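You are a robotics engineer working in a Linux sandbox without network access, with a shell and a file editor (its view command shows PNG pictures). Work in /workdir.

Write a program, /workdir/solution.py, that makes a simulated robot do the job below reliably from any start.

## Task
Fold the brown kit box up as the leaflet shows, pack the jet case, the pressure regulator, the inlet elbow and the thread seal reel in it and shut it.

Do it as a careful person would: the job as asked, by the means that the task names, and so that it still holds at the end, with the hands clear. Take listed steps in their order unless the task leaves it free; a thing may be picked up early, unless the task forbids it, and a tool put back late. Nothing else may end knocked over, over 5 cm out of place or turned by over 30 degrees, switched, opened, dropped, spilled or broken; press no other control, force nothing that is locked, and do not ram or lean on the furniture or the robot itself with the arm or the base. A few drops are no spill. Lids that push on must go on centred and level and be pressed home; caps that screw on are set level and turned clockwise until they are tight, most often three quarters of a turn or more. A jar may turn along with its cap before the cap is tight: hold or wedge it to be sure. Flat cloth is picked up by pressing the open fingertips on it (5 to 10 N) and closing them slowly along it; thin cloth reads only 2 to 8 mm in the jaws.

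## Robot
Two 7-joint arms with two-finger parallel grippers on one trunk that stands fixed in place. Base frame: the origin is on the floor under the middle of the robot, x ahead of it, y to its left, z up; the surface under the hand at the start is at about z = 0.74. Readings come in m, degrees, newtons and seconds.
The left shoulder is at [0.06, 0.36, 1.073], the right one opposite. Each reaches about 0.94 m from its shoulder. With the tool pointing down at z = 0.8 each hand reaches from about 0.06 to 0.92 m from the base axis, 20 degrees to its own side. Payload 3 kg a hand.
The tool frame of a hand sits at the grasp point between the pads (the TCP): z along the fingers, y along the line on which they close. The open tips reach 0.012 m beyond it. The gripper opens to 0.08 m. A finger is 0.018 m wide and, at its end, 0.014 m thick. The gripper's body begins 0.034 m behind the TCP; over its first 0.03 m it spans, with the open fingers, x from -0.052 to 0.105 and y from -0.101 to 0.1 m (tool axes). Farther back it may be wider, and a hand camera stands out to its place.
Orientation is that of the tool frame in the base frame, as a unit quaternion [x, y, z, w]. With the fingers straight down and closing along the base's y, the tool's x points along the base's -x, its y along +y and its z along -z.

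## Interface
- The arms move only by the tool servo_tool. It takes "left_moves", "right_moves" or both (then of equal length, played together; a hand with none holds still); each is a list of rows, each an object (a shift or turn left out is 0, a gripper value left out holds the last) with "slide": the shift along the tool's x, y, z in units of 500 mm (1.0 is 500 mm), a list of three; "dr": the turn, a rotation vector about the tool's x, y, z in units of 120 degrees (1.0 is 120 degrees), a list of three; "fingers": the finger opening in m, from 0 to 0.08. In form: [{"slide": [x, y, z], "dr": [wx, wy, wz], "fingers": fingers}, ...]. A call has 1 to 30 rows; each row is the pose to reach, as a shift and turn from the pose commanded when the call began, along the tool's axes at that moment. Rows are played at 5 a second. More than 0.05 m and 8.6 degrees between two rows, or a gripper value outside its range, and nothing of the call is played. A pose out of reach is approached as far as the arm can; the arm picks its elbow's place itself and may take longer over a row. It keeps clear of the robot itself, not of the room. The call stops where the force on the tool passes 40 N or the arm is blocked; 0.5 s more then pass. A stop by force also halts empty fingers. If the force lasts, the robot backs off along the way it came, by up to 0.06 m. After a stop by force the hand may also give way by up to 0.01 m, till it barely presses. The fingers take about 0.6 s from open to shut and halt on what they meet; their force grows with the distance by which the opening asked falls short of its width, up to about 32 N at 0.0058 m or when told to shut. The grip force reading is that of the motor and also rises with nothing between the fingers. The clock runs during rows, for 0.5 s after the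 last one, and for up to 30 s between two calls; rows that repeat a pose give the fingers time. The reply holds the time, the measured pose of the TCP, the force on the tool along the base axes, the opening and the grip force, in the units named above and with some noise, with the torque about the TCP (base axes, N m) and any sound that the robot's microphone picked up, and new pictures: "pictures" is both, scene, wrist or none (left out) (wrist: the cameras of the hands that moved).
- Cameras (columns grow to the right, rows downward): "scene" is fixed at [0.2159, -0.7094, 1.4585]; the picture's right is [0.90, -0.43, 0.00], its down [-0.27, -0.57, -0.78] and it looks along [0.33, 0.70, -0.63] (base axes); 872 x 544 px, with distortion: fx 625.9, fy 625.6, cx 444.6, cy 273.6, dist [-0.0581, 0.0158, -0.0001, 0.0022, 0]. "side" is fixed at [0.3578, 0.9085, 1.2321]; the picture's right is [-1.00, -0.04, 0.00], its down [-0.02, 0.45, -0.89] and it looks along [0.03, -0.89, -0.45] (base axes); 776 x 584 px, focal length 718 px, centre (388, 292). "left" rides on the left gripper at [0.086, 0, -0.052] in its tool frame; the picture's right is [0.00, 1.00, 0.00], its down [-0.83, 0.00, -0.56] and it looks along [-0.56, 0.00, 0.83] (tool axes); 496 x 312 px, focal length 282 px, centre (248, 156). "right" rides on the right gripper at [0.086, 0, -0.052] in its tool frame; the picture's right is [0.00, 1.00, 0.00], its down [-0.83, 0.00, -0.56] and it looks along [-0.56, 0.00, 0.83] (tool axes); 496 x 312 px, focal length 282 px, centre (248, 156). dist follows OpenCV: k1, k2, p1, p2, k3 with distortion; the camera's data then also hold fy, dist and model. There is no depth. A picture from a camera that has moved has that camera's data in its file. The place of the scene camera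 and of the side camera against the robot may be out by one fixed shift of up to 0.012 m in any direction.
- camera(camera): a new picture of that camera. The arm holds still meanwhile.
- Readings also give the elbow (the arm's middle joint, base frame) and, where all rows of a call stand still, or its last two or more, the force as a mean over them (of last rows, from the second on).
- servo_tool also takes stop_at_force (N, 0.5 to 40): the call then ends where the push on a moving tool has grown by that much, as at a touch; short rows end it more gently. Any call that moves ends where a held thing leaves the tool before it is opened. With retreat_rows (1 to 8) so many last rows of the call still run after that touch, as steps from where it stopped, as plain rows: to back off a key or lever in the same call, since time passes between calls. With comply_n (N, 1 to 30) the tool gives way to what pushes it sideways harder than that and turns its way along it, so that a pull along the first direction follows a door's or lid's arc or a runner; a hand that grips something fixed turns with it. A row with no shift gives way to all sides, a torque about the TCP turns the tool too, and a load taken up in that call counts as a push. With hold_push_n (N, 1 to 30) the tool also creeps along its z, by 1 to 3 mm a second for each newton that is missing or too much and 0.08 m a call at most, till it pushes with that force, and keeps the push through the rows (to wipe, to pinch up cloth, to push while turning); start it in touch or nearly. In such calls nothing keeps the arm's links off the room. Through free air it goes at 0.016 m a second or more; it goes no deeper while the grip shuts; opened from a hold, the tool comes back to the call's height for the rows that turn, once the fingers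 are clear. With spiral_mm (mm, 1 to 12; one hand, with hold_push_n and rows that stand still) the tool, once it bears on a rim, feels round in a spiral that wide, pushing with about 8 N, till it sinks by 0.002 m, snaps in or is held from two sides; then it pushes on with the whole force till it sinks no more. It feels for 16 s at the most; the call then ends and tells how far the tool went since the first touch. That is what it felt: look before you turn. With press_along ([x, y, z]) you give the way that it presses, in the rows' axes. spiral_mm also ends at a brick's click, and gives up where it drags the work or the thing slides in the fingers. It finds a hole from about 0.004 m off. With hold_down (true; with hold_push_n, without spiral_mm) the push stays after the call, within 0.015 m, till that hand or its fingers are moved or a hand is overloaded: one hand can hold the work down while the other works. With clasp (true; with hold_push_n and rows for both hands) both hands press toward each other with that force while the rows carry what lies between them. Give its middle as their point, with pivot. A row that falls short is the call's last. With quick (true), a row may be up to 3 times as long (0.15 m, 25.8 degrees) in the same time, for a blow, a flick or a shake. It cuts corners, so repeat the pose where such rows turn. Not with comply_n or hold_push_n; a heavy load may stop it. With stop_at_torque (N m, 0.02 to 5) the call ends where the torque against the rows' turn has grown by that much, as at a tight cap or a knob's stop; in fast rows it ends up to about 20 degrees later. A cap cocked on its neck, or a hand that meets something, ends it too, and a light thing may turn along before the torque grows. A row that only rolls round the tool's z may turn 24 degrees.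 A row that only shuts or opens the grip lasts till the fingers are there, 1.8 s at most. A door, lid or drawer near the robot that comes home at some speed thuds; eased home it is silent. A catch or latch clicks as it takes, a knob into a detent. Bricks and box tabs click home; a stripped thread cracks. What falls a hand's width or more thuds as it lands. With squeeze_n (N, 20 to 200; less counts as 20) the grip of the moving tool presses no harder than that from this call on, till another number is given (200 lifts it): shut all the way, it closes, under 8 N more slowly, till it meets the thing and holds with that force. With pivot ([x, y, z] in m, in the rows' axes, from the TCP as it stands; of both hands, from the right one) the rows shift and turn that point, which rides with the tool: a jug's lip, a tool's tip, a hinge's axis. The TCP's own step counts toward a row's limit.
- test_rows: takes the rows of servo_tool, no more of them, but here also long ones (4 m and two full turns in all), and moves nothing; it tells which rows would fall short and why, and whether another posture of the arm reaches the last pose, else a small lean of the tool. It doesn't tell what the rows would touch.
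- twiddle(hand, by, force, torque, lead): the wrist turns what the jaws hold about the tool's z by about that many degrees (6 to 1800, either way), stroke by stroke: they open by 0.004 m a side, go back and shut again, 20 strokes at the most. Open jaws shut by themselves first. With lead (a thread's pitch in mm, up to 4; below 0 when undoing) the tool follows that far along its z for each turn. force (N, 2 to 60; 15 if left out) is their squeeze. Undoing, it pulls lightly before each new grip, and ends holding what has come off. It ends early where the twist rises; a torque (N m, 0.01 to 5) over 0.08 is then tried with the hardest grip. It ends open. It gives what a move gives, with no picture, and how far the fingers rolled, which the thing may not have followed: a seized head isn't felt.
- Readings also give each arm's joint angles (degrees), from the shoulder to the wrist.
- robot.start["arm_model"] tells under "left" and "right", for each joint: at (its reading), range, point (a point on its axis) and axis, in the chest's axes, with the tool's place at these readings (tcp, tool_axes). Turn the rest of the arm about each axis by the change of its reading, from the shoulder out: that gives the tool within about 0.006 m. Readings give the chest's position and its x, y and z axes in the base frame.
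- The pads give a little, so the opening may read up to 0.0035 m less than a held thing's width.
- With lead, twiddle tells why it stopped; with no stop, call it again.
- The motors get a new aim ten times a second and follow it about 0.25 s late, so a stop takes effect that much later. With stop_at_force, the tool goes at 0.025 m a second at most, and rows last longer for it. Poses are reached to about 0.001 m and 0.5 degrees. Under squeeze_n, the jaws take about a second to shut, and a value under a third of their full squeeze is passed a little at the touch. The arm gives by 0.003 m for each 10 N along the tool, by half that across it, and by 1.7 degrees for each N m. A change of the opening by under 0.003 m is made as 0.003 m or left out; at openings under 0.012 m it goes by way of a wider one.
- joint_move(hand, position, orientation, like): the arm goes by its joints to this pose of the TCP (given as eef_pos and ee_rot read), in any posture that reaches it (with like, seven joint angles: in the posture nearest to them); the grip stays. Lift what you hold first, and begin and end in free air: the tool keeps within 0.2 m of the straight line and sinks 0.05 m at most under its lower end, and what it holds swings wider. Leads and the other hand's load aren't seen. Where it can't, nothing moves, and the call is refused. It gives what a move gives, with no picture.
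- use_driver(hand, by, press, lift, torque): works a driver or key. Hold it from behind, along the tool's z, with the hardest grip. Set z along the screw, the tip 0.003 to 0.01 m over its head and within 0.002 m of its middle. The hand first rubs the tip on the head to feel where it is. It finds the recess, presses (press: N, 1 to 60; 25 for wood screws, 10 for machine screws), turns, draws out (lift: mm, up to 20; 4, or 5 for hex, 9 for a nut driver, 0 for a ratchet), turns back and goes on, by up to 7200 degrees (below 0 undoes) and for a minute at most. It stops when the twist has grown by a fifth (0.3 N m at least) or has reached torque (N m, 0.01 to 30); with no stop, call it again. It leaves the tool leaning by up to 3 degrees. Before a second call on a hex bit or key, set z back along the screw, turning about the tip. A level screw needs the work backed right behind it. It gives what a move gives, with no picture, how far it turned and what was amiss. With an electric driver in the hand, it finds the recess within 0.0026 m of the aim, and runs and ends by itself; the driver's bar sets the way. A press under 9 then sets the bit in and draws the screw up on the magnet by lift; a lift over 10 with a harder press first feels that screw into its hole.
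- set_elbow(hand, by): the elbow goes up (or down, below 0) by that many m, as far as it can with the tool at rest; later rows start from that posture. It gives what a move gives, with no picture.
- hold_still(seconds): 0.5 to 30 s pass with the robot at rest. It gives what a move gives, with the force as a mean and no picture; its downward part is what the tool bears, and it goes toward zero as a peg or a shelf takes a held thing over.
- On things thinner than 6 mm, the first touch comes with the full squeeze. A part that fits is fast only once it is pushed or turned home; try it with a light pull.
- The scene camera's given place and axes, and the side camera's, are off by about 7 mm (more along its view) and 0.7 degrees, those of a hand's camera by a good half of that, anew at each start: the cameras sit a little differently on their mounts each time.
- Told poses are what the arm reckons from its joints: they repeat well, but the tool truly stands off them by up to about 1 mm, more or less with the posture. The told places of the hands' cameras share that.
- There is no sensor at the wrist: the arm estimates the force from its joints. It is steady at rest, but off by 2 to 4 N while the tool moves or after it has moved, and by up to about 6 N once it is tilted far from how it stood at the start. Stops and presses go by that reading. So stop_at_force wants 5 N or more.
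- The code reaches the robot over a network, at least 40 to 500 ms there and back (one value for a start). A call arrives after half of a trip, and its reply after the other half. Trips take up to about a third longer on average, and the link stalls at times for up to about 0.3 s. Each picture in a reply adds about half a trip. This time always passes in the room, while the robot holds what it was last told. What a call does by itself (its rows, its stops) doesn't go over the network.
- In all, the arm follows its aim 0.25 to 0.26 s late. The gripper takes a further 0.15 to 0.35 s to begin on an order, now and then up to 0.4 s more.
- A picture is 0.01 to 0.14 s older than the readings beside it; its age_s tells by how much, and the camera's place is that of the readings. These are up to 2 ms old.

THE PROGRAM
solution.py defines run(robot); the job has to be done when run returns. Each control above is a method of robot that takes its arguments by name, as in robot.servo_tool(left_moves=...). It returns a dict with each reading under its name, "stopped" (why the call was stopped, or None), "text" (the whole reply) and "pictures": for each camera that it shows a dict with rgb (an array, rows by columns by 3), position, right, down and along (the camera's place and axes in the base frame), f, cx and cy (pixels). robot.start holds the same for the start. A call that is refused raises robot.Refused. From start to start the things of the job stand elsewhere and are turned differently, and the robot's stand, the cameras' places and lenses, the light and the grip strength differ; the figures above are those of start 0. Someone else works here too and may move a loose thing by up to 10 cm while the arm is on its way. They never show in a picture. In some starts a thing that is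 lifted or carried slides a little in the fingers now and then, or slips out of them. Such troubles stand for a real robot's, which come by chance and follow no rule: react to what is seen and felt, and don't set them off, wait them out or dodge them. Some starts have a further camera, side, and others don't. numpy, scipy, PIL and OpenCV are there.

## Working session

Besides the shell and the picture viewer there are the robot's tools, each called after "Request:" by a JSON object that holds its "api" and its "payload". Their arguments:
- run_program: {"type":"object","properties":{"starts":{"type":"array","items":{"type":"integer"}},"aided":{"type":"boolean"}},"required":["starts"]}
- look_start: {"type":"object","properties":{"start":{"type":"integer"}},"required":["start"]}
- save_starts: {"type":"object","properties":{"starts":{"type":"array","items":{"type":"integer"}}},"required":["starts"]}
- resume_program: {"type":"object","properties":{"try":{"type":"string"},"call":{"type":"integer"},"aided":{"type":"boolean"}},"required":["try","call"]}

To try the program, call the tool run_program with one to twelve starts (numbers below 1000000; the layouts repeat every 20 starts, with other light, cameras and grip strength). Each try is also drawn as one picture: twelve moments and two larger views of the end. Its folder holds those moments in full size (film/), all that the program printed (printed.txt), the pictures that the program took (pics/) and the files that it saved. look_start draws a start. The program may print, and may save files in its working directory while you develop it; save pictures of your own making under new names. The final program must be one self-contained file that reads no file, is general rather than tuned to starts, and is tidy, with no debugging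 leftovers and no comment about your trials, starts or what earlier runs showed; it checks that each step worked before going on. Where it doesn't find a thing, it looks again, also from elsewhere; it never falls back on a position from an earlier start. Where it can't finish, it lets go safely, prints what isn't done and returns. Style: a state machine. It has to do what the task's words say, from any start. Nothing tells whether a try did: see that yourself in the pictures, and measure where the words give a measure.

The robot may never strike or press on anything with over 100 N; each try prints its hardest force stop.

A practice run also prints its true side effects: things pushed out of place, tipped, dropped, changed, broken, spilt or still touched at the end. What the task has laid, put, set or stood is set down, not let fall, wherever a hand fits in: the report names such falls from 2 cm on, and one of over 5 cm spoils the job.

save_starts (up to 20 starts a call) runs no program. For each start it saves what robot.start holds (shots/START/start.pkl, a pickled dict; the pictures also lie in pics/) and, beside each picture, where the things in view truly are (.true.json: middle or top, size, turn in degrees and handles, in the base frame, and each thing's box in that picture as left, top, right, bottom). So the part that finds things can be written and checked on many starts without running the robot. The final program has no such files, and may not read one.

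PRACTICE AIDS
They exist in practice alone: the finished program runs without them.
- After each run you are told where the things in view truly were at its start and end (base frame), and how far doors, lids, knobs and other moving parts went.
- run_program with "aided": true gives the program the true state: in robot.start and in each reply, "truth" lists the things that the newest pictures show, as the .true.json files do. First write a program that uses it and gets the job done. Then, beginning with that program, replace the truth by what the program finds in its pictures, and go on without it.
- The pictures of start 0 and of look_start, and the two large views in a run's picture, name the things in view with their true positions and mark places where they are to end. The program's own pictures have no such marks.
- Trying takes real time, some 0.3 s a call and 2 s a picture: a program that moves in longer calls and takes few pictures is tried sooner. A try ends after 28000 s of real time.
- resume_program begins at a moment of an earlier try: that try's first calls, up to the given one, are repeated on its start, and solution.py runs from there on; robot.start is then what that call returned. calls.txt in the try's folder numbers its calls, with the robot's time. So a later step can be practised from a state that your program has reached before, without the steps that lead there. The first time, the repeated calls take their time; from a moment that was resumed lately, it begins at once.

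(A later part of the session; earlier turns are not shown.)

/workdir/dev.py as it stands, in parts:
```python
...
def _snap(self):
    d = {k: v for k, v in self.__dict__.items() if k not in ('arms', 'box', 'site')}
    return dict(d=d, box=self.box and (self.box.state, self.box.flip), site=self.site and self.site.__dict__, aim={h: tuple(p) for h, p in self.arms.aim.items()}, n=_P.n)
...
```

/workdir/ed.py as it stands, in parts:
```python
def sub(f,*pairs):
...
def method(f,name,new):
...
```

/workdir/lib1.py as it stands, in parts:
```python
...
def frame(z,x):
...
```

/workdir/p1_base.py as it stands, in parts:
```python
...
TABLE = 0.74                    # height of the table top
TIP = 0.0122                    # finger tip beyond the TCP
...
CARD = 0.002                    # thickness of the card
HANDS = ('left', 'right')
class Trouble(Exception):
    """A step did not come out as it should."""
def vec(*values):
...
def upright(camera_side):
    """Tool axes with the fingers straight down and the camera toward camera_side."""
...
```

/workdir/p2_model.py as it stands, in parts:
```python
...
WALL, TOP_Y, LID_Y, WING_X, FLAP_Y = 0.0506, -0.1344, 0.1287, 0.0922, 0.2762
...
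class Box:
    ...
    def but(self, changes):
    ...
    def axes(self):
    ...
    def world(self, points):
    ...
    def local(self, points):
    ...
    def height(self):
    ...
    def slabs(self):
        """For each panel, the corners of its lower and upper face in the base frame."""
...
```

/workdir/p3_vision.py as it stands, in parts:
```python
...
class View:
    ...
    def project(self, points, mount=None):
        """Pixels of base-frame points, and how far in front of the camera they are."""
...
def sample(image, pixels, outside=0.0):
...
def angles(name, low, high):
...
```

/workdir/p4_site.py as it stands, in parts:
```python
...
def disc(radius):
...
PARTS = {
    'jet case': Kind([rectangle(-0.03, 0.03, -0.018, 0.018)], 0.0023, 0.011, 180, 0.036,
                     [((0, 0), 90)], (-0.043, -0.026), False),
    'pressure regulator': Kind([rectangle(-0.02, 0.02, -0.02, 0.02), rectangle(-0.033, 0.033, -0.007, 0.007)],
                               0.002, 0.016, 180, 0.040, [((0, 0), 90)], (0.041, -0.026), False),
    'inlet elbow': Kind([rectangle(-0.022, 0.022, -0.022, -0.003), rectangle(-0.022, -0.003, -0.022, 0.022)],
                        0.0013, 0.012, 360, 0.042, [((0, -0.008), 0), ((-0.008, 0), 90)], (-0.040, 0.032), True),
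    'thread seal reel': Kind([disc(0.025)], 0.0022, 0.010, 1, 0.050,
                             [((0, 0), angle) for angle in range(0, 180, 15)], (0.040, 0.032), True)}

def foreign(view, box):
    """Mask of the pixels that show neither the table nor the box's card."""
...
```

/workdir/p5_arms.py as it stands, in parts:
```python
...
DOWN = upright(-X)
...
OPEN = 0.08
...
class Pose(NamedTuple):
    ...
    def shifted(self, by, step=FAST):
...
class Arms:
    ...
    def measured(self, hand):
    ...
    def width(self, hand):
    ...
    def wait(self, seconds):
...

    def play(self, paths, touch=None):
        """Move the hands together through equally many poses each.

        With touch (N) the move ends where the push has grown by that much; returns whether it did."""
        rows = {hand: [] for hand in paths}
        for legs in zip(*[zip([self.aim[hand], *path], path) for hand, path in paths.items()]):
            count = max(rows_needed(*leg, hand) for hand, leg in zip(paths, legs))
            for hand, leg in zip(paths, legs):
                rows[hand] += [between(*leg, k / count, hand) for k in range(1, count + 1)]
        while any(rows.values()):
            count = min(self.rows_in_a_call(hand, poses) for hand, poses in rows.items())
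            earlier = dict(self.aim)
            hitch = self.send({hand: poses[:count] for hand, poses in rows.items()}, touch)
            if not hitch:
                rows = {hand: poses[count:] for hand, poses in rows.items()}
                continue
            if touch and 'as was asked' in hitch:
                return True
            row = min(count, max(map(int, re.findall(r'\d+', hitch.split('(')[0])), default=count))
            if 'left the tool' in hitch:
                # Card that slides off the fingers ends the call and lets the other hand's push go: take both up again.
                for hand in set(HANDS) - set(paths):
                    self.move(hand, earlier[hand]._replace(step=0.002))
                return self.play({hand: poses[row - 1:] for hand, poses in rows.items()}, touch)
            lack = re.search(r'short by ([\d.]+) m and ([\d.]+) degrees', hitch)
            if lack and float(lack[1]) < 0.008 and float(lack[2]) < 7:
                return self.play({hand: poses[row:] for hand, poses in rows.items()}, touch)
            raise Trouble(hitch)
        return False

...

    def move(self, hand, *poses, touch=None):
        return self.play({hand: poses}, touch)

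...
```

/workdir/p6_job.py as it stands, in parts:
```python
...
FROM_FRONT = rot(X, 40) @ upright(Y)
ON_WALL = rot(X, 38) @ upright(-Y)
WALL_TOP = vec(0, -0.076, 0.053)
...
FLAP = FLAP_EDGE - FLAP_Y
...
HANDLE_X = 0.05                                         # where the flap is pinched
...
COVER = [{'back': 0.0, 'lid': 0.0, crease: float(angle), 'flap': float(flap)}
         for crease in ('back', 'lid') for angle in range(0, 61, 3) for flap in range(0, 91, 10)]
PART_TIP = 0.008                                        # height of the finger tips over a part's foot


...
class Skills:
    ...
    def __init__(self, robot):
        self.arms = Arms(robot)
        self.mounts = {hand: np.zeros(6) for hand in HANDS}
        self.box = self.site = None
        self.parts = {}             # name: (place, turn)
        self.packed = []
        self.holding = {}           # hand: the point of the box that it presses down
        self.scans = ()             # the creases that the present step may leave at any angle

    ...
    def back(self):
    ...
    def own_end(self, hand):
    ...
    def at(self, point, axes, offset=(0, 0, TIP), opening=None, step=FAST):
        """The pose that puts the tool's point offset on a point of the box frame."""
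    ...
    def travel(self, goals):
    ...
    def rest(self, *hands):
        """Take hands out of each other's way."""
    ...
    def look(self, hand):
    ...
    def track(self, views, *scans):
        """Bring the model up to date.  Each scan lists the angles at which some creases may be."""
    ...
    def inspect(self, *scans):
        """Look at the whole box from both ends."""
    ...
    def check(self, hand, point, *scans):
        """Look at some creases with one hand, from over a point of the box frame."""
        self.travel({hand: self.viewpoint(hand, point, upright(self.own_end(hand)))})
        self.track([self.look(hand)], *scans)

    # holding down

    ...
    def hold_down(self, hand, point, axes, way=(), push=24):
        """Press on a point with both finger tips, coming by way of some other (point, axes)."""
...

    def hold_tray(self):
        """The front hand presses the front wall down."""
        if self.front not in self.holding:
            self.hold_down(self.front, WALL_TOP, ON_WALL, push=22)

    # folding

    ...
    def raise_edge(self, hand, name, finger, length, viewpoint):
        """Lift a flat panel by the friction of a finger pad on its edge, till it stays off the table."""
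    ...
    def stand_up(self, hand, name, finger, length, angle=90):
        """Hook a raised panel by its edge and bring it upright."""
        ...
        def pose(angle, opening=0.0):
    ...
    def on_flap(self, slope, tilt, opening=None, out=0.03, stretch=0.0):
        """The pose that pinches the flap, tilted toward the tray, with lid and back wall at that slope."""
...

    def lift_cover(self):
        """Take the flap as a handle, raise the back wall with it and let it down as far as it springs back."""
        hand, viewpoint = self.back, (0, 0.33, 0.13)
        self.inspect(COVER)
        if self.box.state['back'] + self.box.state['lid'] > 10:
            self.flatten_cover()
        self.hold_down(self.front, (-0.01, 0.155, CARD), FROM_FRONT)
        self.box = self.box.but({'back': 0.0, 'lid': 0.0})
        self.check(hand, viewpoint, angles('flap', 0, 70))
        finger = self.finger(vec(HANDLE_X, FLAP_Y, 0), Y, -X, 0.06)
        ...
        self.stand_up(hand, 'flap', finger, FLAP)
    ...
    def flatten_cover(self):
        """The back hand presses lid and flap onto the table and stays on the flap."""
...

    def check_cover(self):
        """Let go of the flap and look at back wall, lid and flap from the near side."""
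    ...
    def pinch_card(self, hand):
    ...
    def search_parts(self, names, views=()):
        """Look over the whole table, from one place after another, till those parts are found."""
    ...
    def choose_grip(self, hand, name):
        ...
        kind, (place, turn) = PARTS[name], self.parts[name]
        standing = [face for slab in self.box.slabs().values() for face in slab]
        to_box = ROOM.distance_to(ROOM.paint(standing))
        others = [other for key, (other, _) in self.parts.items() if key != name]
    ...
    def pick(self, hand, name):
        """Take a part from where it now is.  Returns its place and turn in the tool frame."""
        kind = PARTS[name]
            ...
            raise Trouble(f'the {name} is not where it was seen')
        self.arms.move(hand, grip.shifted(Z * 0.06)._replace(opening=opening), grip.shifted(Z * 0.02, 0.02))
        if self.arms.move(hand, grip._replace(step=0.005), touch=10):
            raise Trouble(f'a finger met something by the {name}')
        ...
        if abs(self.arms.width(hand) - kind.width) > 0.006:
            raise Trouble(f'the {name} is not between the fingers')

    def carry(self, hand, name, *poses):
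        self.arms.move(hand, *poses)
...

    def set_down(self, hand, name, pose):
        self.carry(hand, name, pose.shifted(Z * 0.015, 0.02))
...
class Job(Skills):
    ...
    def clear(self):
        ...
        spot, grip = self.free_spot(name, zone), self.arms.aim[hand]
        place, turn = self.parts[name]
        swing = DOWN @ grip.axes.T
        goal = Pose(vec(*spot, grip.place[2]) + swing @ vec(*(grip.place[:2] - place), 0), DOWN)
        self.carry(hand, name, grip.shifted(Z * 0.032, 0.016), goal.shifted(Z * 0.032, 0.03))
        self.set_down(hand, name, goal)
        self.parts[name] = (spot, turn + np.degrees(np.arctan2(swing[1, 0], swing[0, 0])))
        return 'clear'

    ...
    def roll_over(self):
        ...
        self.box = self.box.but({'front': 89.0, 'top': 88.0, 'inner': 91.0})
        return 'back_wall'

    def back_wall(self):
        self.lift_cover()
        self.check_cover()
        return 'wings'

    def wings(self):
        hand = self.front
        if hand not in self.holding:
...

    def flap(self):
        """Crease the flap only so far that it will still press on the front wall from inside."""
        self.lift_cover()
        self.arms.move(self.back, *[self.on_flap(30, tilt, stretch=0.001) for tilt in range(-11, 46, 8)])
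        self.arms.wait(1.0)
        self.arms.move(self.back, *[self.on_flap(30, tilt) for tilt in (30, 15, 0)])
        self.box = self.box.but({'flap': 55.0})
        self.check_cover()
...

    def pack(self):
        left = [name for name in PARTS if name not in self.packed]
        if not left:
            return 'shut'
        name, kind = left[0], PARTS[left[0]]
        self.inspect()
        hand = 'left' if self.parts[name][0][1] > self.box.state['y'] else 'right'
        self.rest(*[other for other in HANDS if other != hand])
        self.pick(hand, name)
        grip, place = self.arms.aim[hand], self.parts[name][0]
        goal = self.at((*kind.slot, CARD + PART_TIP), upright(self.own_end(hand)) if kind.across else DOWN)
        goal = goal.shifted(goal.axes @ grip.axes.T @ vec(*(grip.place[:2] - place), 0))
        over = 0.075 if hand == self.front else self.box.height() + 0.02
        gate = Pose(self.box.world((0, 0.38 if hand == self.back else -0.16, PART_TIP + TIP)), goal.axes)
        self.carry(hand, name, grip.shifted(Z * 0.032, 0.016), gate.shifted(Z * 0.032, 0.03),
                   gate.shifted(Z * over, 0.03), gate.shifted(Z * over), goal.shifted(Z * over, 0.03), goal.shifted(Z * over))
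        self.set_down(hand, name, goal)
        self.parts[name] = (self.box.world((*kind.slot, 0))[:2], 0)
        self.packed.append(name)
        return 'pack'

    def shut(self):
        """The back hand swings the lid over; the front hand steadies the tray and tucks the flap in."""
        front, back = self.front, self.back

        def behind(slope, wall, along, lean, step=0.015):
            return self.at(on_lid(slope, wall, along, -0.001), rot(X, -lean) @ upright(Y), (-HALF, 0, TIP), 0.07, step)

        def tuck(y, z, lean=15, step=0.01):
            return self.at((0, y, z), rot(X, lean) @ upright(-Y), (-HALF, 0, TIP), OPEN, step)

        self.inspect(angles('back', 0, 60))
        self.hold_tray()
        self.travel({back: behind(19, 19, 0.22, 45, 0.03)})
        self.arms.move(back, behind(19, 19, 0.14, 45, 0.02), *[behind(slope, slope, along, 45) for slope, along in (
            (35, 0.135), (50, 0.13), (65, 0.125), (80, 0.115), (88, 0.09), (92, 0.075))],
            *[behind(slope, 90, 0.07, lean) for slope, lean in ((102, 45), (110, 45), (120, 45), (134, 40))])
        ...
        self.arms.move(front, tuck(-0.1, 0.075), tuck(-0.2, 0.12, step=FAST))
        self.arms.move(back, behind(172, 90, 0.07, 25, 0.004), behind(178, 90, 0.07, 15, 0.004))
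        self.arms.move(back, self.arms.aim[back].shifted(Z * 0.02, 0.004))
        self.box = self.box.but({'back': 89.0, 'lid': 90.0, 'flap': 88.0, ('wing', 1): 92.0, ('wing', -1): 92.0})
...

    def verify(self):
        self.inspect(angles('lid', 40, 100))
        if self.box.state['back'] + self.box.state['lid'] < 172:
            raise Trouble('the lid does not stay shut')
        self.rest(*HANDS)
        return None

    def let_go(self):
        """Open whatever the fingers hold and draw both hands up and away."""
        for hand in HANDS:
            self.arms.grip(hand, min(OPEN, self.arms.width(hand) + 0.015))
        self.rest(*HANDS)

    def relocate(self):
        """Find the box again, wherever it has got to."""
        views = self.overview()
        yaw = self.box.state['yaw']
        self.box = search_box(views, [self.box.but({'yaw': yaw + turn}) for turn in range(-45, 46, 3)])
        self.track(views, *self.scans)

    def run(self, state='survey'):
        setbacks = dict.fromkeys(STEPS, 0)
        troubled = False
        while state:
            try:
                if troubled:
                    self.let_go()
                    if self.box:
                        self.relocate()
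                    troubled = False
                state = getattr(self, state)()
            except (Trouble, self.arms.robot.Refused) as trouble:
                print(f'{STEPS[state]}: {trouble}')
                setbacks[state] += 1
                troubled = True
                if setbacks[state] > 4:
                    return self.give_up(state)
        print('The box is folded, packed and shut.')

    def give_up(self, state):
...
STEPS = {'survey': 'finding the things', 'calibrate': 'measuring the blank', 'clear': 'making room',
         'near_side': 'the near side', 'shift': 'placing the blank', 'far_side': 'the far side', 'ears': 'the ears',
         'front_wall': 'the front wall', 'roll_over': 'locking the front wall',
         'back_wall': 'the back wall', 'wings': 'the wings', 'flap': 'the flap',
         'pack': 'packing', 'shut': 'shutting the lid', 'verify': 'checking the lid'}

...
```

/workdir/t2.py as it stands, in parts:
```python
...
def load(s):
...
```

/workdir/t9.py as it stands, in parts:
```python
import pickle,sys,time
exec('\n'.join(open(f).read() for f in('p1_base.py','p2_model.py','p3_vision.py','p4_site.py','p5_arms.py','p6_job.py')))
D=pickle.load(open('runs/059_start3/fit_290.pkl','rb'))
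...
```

```bash
cd /workdir && cp p6_job.py tmp/p6_v061.py && cp p5_arms.py tmp/p5_v061.py && python3 - <<'E'
from ed import *
f='p6_job.py'
method(f,'hold_tray','''
    def hold_tray(self):
        """The front hand presses the front wall down, along the arc on which the tray may have tipped."""
        if self.front not in self.holding:
            self.hold_down(self.front, WALL_TOP, ON_WALL, [(WALL_TOP + (0, 0.009, 0.022), ON_WALL)], 22)
''')
method(f,'lift_cover','''
    def take_flap(self):
        """The front hand holds the lid on the table; the back hand stands the flap up and pinches it."""
        hand, viewpoint = self.back, (0, 0.33, 0.13)
        self.inspect(COVER)
        if self.box.state['back'] + self.box.state['lid'] > 12:
            self.flatten_cover()
        self.hold_down(self.front, (-0.01, 0.155, CARD), FROM_FRONT)
        self.box = self.box.but({'back': 0.0, 'lid': 0.0})
        self.check(hand, viewpoint, angles('flap', 0, 70))
        finger = self.finger(vec(HANDLE_X, FLAP_Y, 0), Y, -X, 0.06)
        self.raise_edge(hand, 'flap', finger, FLAP, viewpoint)
        self.stand_up(hand, 'flap', finger, FLAP)
        self.arms.move(hand, finger(0.001, 0.02), self.on_flap(0, 0, 0.03))
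        self.pinch_card(hand)

    def crease_flap(self, slope):
        """Bend the pinched flap only so far that it will still press on the front wall from inside."""
        self.arms.move(self.back, *[self.on_flap(slope, slope + bend, stretch=0.001) for bend in range(-17, 16, 8)])
        self.arms.wait(1.0)
        self.arms.move(self.back, *[self.on_flap(slope, slope + bend) for bend in (2, -10, -22)])
        self.box = self.box.but({'flap': 55.0})

    def lift_cover(self):
        """Raise the back wall by the pinched flap and let it down as far as it springs back."""
        # Holding the flap open spares the lid's crease, so that it is the back wall's that gives.
        self.arms.move(self.back, self.on_flap(0, -22))
        self.travel({self.front: self.at((0, -0.12, 0.12), ON_WALL)})
        self.hold_tray()
        way = [self.on_flap(slope, np.interp(slope, (24, 80), (-24, 10)), stretch=np.interp(slope, (30, 60), (0.002, 0)))
               for slope in range(8, 89, 8)]
        self.arms.move(self.back, *way)
        self.arms.wait(1.0)
        self.arms.move(self.back, *way[-2:2:-1])
        self.box = self.box.but({'back': 30.0, 'flap': 36.0})
''')
method(f,'check_cover','''
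    def check_cover(self, back=0, flap=0):
        """Let go of the flap and see from the near side that back wall and flap stand at least at those angles."""
        self.arms.grip(self.back, 0.05)
        self.travel({self.back: self.viewpoint(self.back, (-0.07, 0.21, self.box.height() + 0.09), DOWN)})
        self.track([self.look(self.back)], COVER)
        if back and self.box.state['back'] < back:
            raise Trouble('the back wall is not creased')
        if flap and self.box.state['flap'] < flap:
            raise Trouble('the flap does not stay in')
''')
method(f,'back_wall','''
    def back_wall(self):
        self.take_flap()
        self.lift_cover()
        self.check_cover(back=18)
        return 'wings'
''')
method(f,'flap','''
    def flap(self):
        self.take_flap()
        self.crease_flap(0)
        self.check_cover(flap=40)
        return 'pack'
''')
method(f,'pack','''
    def pack(self):
        """Put the next part in its place, carrying it low till it nears the box."""
        left = [name for name in PARTS if name not in self.packed]
        if not left:
            return 'raise_lid'
        name, kind = left[0], PARTS[left[0]]
        hand = 'left' if self.parts[name][0][1] > self.box.state['y'] + 0.1 * self.box.flip else 'right'
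        self.rest(*[other for other in HANDS if other != hand])
        if np.linalg.norm(self.box.local((*self.parts[name][0], TABLE))[:2] - kind.slot) > 0.02:
            self.pick(hand, name)
            grip, place = self.arms.aim[hand], self.parts[name][0]
            goal = self.at((*kind.slot, CARD + PART_TIP), upright(self.own_end(hand)) if kind.across else DOWN)
            goal = goal.shifted(goal.axes @ grip.axes.T @ vec(*(grip.place[:2] - place), 0))
            x, y, _ = self.box.local(grip.place)
            gate = Pose(self.box.world((0, 0.37 if hand == self.back else -0.14, PART_TIP + TIP)), goal.axes)
            low = [] if abs(x) < 0.15 and -0.14 < y < 0.37 else [gate.shifted(Z * LOW, 0.03)]
            self.carry(grip.shifted(Z * LOW, 0.016), *low, (gate if low else grip).shifted(Z * OVER, 0.03),
                       goal.shifted(Z * OVER, 0.03), goal.shifted(Z * OVER))
            self.set_down(goal)
        view = self.check(hand, 0.04 * self.own_end(hand) + 0.2 * Z)
        spots = self.box.world(disc(0.014) + (*kind.slot, kind.seen_at))
        if sample(foreign(view, self.box), view.project(spots)[0][None]).mean() < 0.4:
            self.search_parts([name])
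            raise Trouble(f'the {name} is not in its place')
        self.packed.append(name)
        return 'pack'

    def raise_lid(self):
        """Bring the lid so far off the table that a finger gets behind it."""
        self.take_flap()
        self.lift_cover()
        self.crease_flap(30)
        self.check_cover(back=18, flap=40)
        return 'shut'
''')
sub(f,"""        self.track([self.look(hand)], *scans)

    # holding""","""        view = self.look(hand)
        self.track([view], *scans)
        return view

    # holding""",
"PART_TIP = 0.008                                        # height of the finger tips over a part's foot\n",
"""AJAR = [{'back': float(back), 'lid': float(lid)} for back in range(12, 89, 4) for lid in range(2, back + 9, 6)]
PART_TIP = 0.008                                        # height of the finger tips over a part's foot
LOW, OVER = 0.032, 0.068                                # how high a part is carried over the table and over the box
""",
"""        self.inspect(angles('back', 0, 60))
        self.hold_tray()
""","""        if front not in self.holding:
            self.inspect(AJAR)
            if self.box.state['back'] < 18:
                return 'raise_lid'
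            self.hold_tray()
""",
"""behind(178, 90, 0.07, 15, 0.004))
""","""behind(176.5, 90, 0.07, 15, 0.004))
        for _ in range(2 * self.visits['verify']):
            self.arms.wait(30)          # a lid that has sprung open is held till its creases have eased
""",
"""        standing = [face for slab in self.box.slabs().values() for face in slab]
""","""        standing = [face for slab in self.box.slabs().values() for face in slab if face[:, 2].max() > TABLE + 0.012]
""",
'''"""Take a part from where it now is.  Returns its place and turn in the tool frame."""''','''"""Take a part from where it now is."""''',
"""        self.arms.move(hand, grip.shifted(Z * 0.06)._replace(opening=opening), grip.shifted(Z * 0.02, 0.02))
""","""        self.arms.move(hand, grip.shifted(Z * 0.06)._replace(opening=opening), grip.shifted(Z * 0.022, 0.02))
""",
"""            raise Trouble(f'the {name} is not between the fingers')
""","""            raise Trouble(f'the {name} is not between the fingers')
        self.load = (hand, name, self.arms.aim[hand])
""",
"""        place, turn = self.parts[name]
        swing = DOWN @ grip.axes.T
        goal = Pose(vec(*spot, grip.place[2]) + swing @ vec(*(grip.place[:2] - place), 0), DOWN)
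        self.carry(hand, name, grip.shifted(Z * 0.032, 0.016), goal.shifted(Z * 0.032, 0.03))
        self.set_down(hand, name, goal)
        self.parts[name] = (spot, turn + np.degrees(np.arctan2(swing[1, 0], swing[0, 0])))
""","""        goal = Pose(vec(*spot, grip.place[2]) + DOWN @ grip.axes.T @ vec(*(grip.place[:2] - self.parts[name][0]), 0), DOWN)
        self.carry(grip.shifted(Z * LOW, 0.016), goal.shifted(Z * LOW, 0.03))
        self.set_down(goal)
""",
"""        self.holding = {}  ""","""        self.load = None            # (hand, part, pose in which it was picked)
        self.visits = dict.fromkeys(STEPS, 0)
        self.holding = {}  """,
"""         'pack': 'packing', 'shut'""","""         'pack': 'packing', 'raise_lid': 'raising the lid', 'shut'""")
method(f,'carry','''
    def carry(self, *poses, touch=None):
        """Move with the part in the fingers, noting where it gets to."""
        hand, name, _ = self.load
        before = self.arms.measured(hand)
        try:
            self.arms.move(hand, *poses, touch=touch, laden=True)
        finally:
            (place, turn), after = self.parts[name], self.arms.measured(hand)
            swing = after.axes @ before.axes.T
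            self.parts[name] = (after.place[:2] + swing[:2, :2] @ (place - before.place[:2]),
                                turn + np.degrees(np.arctan2(swing[1, 0], swing[0, 0])))
        if self.arms.width(hand) < 0.3 * PARTS[name].width:
            raise Trouble(f'the {name} slipped out')
''')
method(f,'set_down','''
    def set_down(self, pose):
        hand = self.load[0]
        self.carry(pose.shifted(Z * 0.016, 0.02))
        self.carry(pose.shifted(Z * 0.0005, 0.003), touch=8)
        self.load = None
        self.arms.grip(hand, min(OPEN, self.arms.width(hand) + 0.008))
        self.arms.move(hand, self.arms.aim[hand].shifted(Z * 0.03, 0.015), self.arms.aim[hand].shifted(Z * 0.08))
''')
method(f,'verify','''
    def verify(self):
        self.inspect(AJAR)
        if self.box.state['back'] + self.box.state['lid'] < 172:
            print('The lid does not stay shut.')
            return 'shut'
        self.rest(*HANDS)
        return None
''')
method(f,'let_go','''
    def let_go(self):
        """Put a held part back, open the fingers and draw both hands up and away."""
        if self.load:
            hand, name, grip = self.load
            self.arms.wait(1.0)
            if self.arms.width(hand) > 0.3 * PARTS[name].width:
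                now = self.arms.aim[hand]
                self.carry(now.shifted(Z * (grip.place[2] + OVER - now.place[2]), 0.02), grip.shifted(Z * OVER, 0.03))
                self.set_down(grip)
            self.load = None
        for hand in HANDS:
            self.arms.grip(hand, min(OPEN, self.arms.width(hand) + 0.015))
        self.rest(*HANDS)
''')
method(f,'run','''
    def run(self, state='survey'):
        troubled = False
        while state:
            self.visits[state] += 1
            if self.visits[state] > (10 if state in ('clear', 'pack') else 5):
                return self.give_up(state)
            try:
                if troubled:
                    self.let_go()
                    if self.box:
                        self.relocate()
                    troubled = False
                state = getattr(self, state)()
            except (Trouble, self.arms.robot.Refused) as trouble:
                print(f'{STEPS[state]}: {trouble}')
                troubled = True
        print('The box is folded, packed and shut.')
''')
sub('p5_arms.py',"def play(self, paths, touch=None):","def play(self, paths, touch=None, laden=False):",
"""returns whether it did.\"\"\"""","""returns whether it did.
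        A laden hand is to lose nothing on the way.\"\"\"""",
"if 'left the tool' in hitch:","if 'left the tool' in hitch and not laden:",
"poses[row:] for hand, poses in rows.items()}, touch)","poses[row:] for hand, poses in rows.items()}, touch, laden)",
"""    def move(self, hand, *poses, touch=None):
        return self.play({hand: poses}, touch)""","""    def move(self, hand, *poses, touch=None, laden=False):
        return self.play({hand: poses}, touch, laden)""")
sub('p4_site.py',"(-0.043, -0.026)","(-0.043, -0.020)","(0.041, -0.026)","(0.041, -0.019)","(-0.040, 0.032)","(-0.040, 0.036)","(0.040, 0.032)","(0.036, 0.037)")
E
cat mock.py | head -70; cat lay.py | head -30
```

```text
# kinematic mock: catches python errors and row-limit violations only
import sys,os,pickle
os.chdir('/workdir'); from lay import truth
import ik
src=open('solution.py').read(); os.makedirs('tmp/mock',exist_ok=True); S=int(sys.argv[1]) if len(sys.argv)>1 else 13
T=truth(S); st=pickle.load(open(f'shots/{S}/start.pkl','rb')); os.chdir('tmp/mock'); exec(compile(src,'solution.py','exec'))
B=T['brown kit box']; fl=1 if abs(B['yaw'])<90 else -1; B0=Box(*B['centre'][:2],B['yaw'] if fl>0 else wrap(B['yaw']-180),fl)
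P={n:[vec(*T[n]['centre'][:2]),T[n]['yaw']] for n in PARTS}; COL={'jet case':(200,90,60),'pressure regulator':(170,50,60),'inlet elbow':(170,165,110),'thread seal reel':(200,170,50)}
class R:
    class Refused(Exception): pass
    def __init__(s):
        s.start=st; s.p={h:(vec(*st[h+'_eef_pos']),Rotation.from_quat(st[h+'_ee_rot']).as_matrix()) for h in HANDS}; s.w={h:0.08 for h in HANDS}; s.t=0; s.held={}; s.pics=0; s.q={h:np.array(st[h+'_joint angles']) for h in HANDS}; s.W={}
    def rep(s):
        r={'clock':s.t,'stopped':None,'text':'heard: click, click' if min(s.w.values())<0.003 and s.p[J().front if J().box else 'left'][1][2,2]>-0.99 else '','pictures':{}}
        for h in HANDS: r.update({h+'_eef_pos':s.p[h][0],h+'_ee_rot':Rotation.from_matrix(s.p[h][1]).as_quat(),h+'_gripper_width':s.w[h],h+'_force':[0,0,20],h+'_joint angles':list(s.q[h]),h+'_elbow':SHOULDER[h]})
        return r
    def joint_move(s,hand,like,**k):
        q=np.array(like,float)
        for _ in range(10): q,e,sv=ik.step(hand,q,*s.p[hand])
        s.q[hand]=q; return s.rep()
    def hold_still(s,seconds): s.t+=seconds; return s.rep()
    def servo_tool(s,**k):
        for h in HANDS:
            rows=k.get(h+'_moves')
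            if not rows: continue
            assert len(rows)<=30; p0,R0=s.p[h]
            for r in rows:
                p=p0+R0@vec(*r['slide'])*0.5; A=R0@Rotation.from_rotvec(np.radians(vec(*r['dr'])*120)).as_matrix()
                assert np.linalg.norm(p-s.p[h][0])<=0.05 and np.linalg.norm(turn_between(A,s.p[h][1]))<=8.6,(r,)
                if h in s.held: P[s.held[h]][0]=p[:2]; P[s.held[h]][1]+=(np.degrees(Rotation.from_matrix(A@s.p[h][1].T).as_rotvec()))[2]
                s.p[h]=(p,A)
                if IK:
                    s.q[h],e,sv=ik.step(h,s.q[h],p,A,2); fr=[f.name for f in traceback.extract_stack()]; stt=[n for n in fr if n in STEPS][:1]
                    w=s.W.setdefault((stt[0] if stt else '',h),dict(e=0,sv=1,j3=0,gap=1,q=None)); w['e']=max(w['e'],e); w['j3']=max(w['j3'],abs(s.q[h][2]))
                    if p[2]<0.80 and sv<w['sv']: w['sv']=sv; w['q']=s.q[h].round().astype(int)
                    if r is rows[-1]: w['gap']=min(w['gap'],min(g[0] for g in ik.gap(s.q['left'],s.q['right']) if not {'hand','flange'}&set(g[1:3])))
                if 'fingers' in r:
                    assert 0<=r['fingers']<=0.08; s.w[h]=max(r['fingers'],0.002); s.held.pop(h,0)
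                    for n in P:
                        if r['fingers']==0 and np.linalg.norm(P[n][0]-p[:2])<0.02 and p[2]<0.77: s.w[h]=PARTS[n].width; s.held[h]=n
            N=len(rows)
        s.t+=N*0.2+0.8; return s.rep()
    def camera(s,camera):
        s.pics+=1; p,A=s.p[camera]; C=A@CAMERA_AXES; C=C/np.linalg.norm(C,axis=0)
        pic=dict(position=p+A@CAMERA_PLACE,right=C[:,0],down=C[:,1],along=C[:,2],f=282,cx=248,cy=156,rgb=np.zeros((312,496,3),np.uint8))
        v=View(pic,camera,{camera:np.zeros(6)},0.08); im=pic['rgb']; im[:]=(90,90,95)
        def poly(Q,c):
            Q=clip_behind(Q,v.told_place+0.02*C[:,2],C[:,2])
            if len(Q)>2: cv2.fillPoly(im,[np.int32(v.project(Q)[0]*16)],c,shift=4)
        poly(rectangle(0.28,1.0,-0.75,0.55)+Z*TABLE,(40,110,80)); poly(rectangle(0.76,0.95,-0.2,0.2)+Z*TABLE,(200,200,200))
        im[v.silhouette(J().box if J().box and J().site else B0)>0]=(150,115,80)
        for n,(c,a) in P.items():
            for o in PARTS[n].outline: poly(o@rot(Z,a).T+vec(*c,TABLE+0.011),COL[n])
        return {'pictures':{camera:pic},'text':''}
J=lambda: _J
_ce=Skills.catch_edge
def ce_(self,hand,finger,u,z,push):
    r=_ce(self,hand,finger,u,z,push)
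    if push==8: self.box=self.box.but({'front':45.,'top':50.})
    return r
Skills.catch_edge=ce_
_re=Skills.raise_edge
def re_(self,hand,name,*a,**k):
    ck=self.check
    def c(*a,**k): self.box=self.box.but({name:34.}); ck(*a,**k)
    self.check=c; _re(self,hand,name,*a,**k); del self.check
Skills.raise_edge=re_
IK=len(sys.argv)>2
if IK: Site.work_place=lambda self,flip: Box(float(sys.argv[2]),float(sys.argv[3])*flip,0,flip)
KEEP=0; r=R(); run(r); print('time',r.t,'pics',r.pics)
import json,glob,pickle,numpy as np,cv2
from util import *
def truth(s):
    T={}
    for f in sorted(glob.glob(f'shots/{s}/pics/*.true.json')):
        for t in json.load(open(f))['things']: T.setdefault(t['name'],t)
    return T
half=[(0,-.183),(.036,-.183),(.036,-.186),(.069,-.186),(.069,-.183),(.09,-.183),(.09,-.135),(.096,-.133),(.146,-.133),(.146,.133),(.096,.133),(.0917,.135),(.12,.155),(.134,.18),(.134,.255),(.0917,.271),(.086,.2762),(.074,.319),(0,.319)]
OUT=np.array(half+[(-x,y) for x,y in half[::-1]])
def R2(a): a=np.radians(a); return np.array([[np.cos(a),-np.sin(a)],[np.sin(a),np.cos(a)]])
if __name__=='__main__':
  ims=[]
  for s in range(20):
    S=pickle.load(open(f'shots/{s}/start.pkl','rb')); T=truth(s); res=0.004
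    im,_=rect(S['pictures']['scene'],np.array([0,0,.741]),np.array([0,-1.,0]),np.array([1.,0,0]),-.65,.75,.1,1.1,res)
    px=lambda P: np.int32(np.c_[(-P[:,1]+.65)/res,(1.1-P[:,0])/res])
    B=T['brown kit box']; cv2.polylines(im,[px(OUT@R2(B['yaw']).T+B['centre'][:2])],True,(0,255,255))
    for n in ('leaflet','jet case','pressure regulator','inlet elbow','thread seal reel'):
        if n in T:
            t=T[n]; c=np.array([(-1,-1),(1,-1),(1,1),(-1,1)])*np.array(t['size'][:2])/2
            cv2.polylines(im,[px(c@R2(t['yaw']).T+t['centre'][:2])],True,(255,0,255))
    cv2.putText(im,f"{s} {B['centre'][:2]} {B['yaw']}",(3,12),0,0.4,(0,255,255))
    for x in (.3,.5,.7): cv2.circle(im,tuple(px(np.array([[x,0]]))[0].tolist()),2,(0,0,255),-1)
    ims.append(im)
  cv2.imwrite('tmp/a.png',np.vstack([np.hstack(ims[i:i+4]) for i in range(0,20,4)]))
```

```bash
cd /workdir; python3 build.py max=3 keep=0 && timeout 550 python3 mock.py 13 2>&1 | tail -5; grep -E "STATE|TROUBLE" tmp/mock/log.txt | cut -c1-150 | tail -24
```

```text
  File "solution.py", line 657, in send
  File "solution.py", line 1452, in call
AttributeError: Can't get local object 're_.<locals>.c'

time 88.19999999999999 pics 18
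#0 t0 STATE survey
#6 t4 STATE calibrate
#18 t16 STATE clear
#29 t34 STATE clear
#40 t49 STATE clear
#51 t67 STATE clear
#51 t67 STATE near_side
```

```bash
cd /workdir && sed -i "s/if k not in ('arms', 'box', 'site')}/if k not in ('arms', 'box', 'site', 'check')}/" dev.py && python3 build.py max=3 keep=0 && timeout 550 python3 mock.py 13 2>&1 | tail -5; grep -E "STATE|TROUBLE" tmp/mock/log.txt | cut -c1-150 | tail -20
```

```text
#0 t0 STATE survey;#6 t4 STATE calibrate;#18 t16 STATE clear;#29 t34 STATE clear;#40 t49 STATE clear;#51 t67 STATE clear;#51 t67 STATE near_side;#82 t120 STATE shift;#91 t137 STATE shift;#94 t140 STATE far_side;#125 t191 STATE ears;#170 t281 STATE ears;#174 t288 STATE front_wall;#193 t324 STATE roll_over;#206 t351 STATE back_wall;#245 t430 STATE wings;#295 t513 STATE flap;#329 t575 STATE pack;#342 t600 STATE pack;#355 t624 STATE pack;#368 t648 STATE pack;#381 t670 STATE pack;#381 t670 STATE raise_lid;#413 t731 STATE shut;#423 t758 STATE verify;The box is folded, packed and shut.
time 762.9999999999991 pics 68
#51 t67 STATE clear
#51 t67 STATE near_side
#82 t120 STATE shift
#91 t137 STATE shift
#94 t140 STATE far_side
#125 t191 STATE ears
#170 t281 STATE ears
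#174 t288 STATE front_wall
#193 t324 STATE roll_over
#206 t351 STATE back_wall
#245 t430 STATE wings
#295 t513 STATE flap
#329 t575 STATE pack
#342 t600 STATE pack
#355 t624 STATE pack
#368 t648 STATE pack
#381 t670 STATE pack
#381 t670 STATE raise_lid
#413 t731 STATE shut
#423 t758 STATE verify
```

```bash
cd /workdir && df -h . | tail -1 && du -sh runs && python3 build.py max=2
```

```text
/dev/vda        252G  2.7G   79G   4% /
1.2G	runs
```

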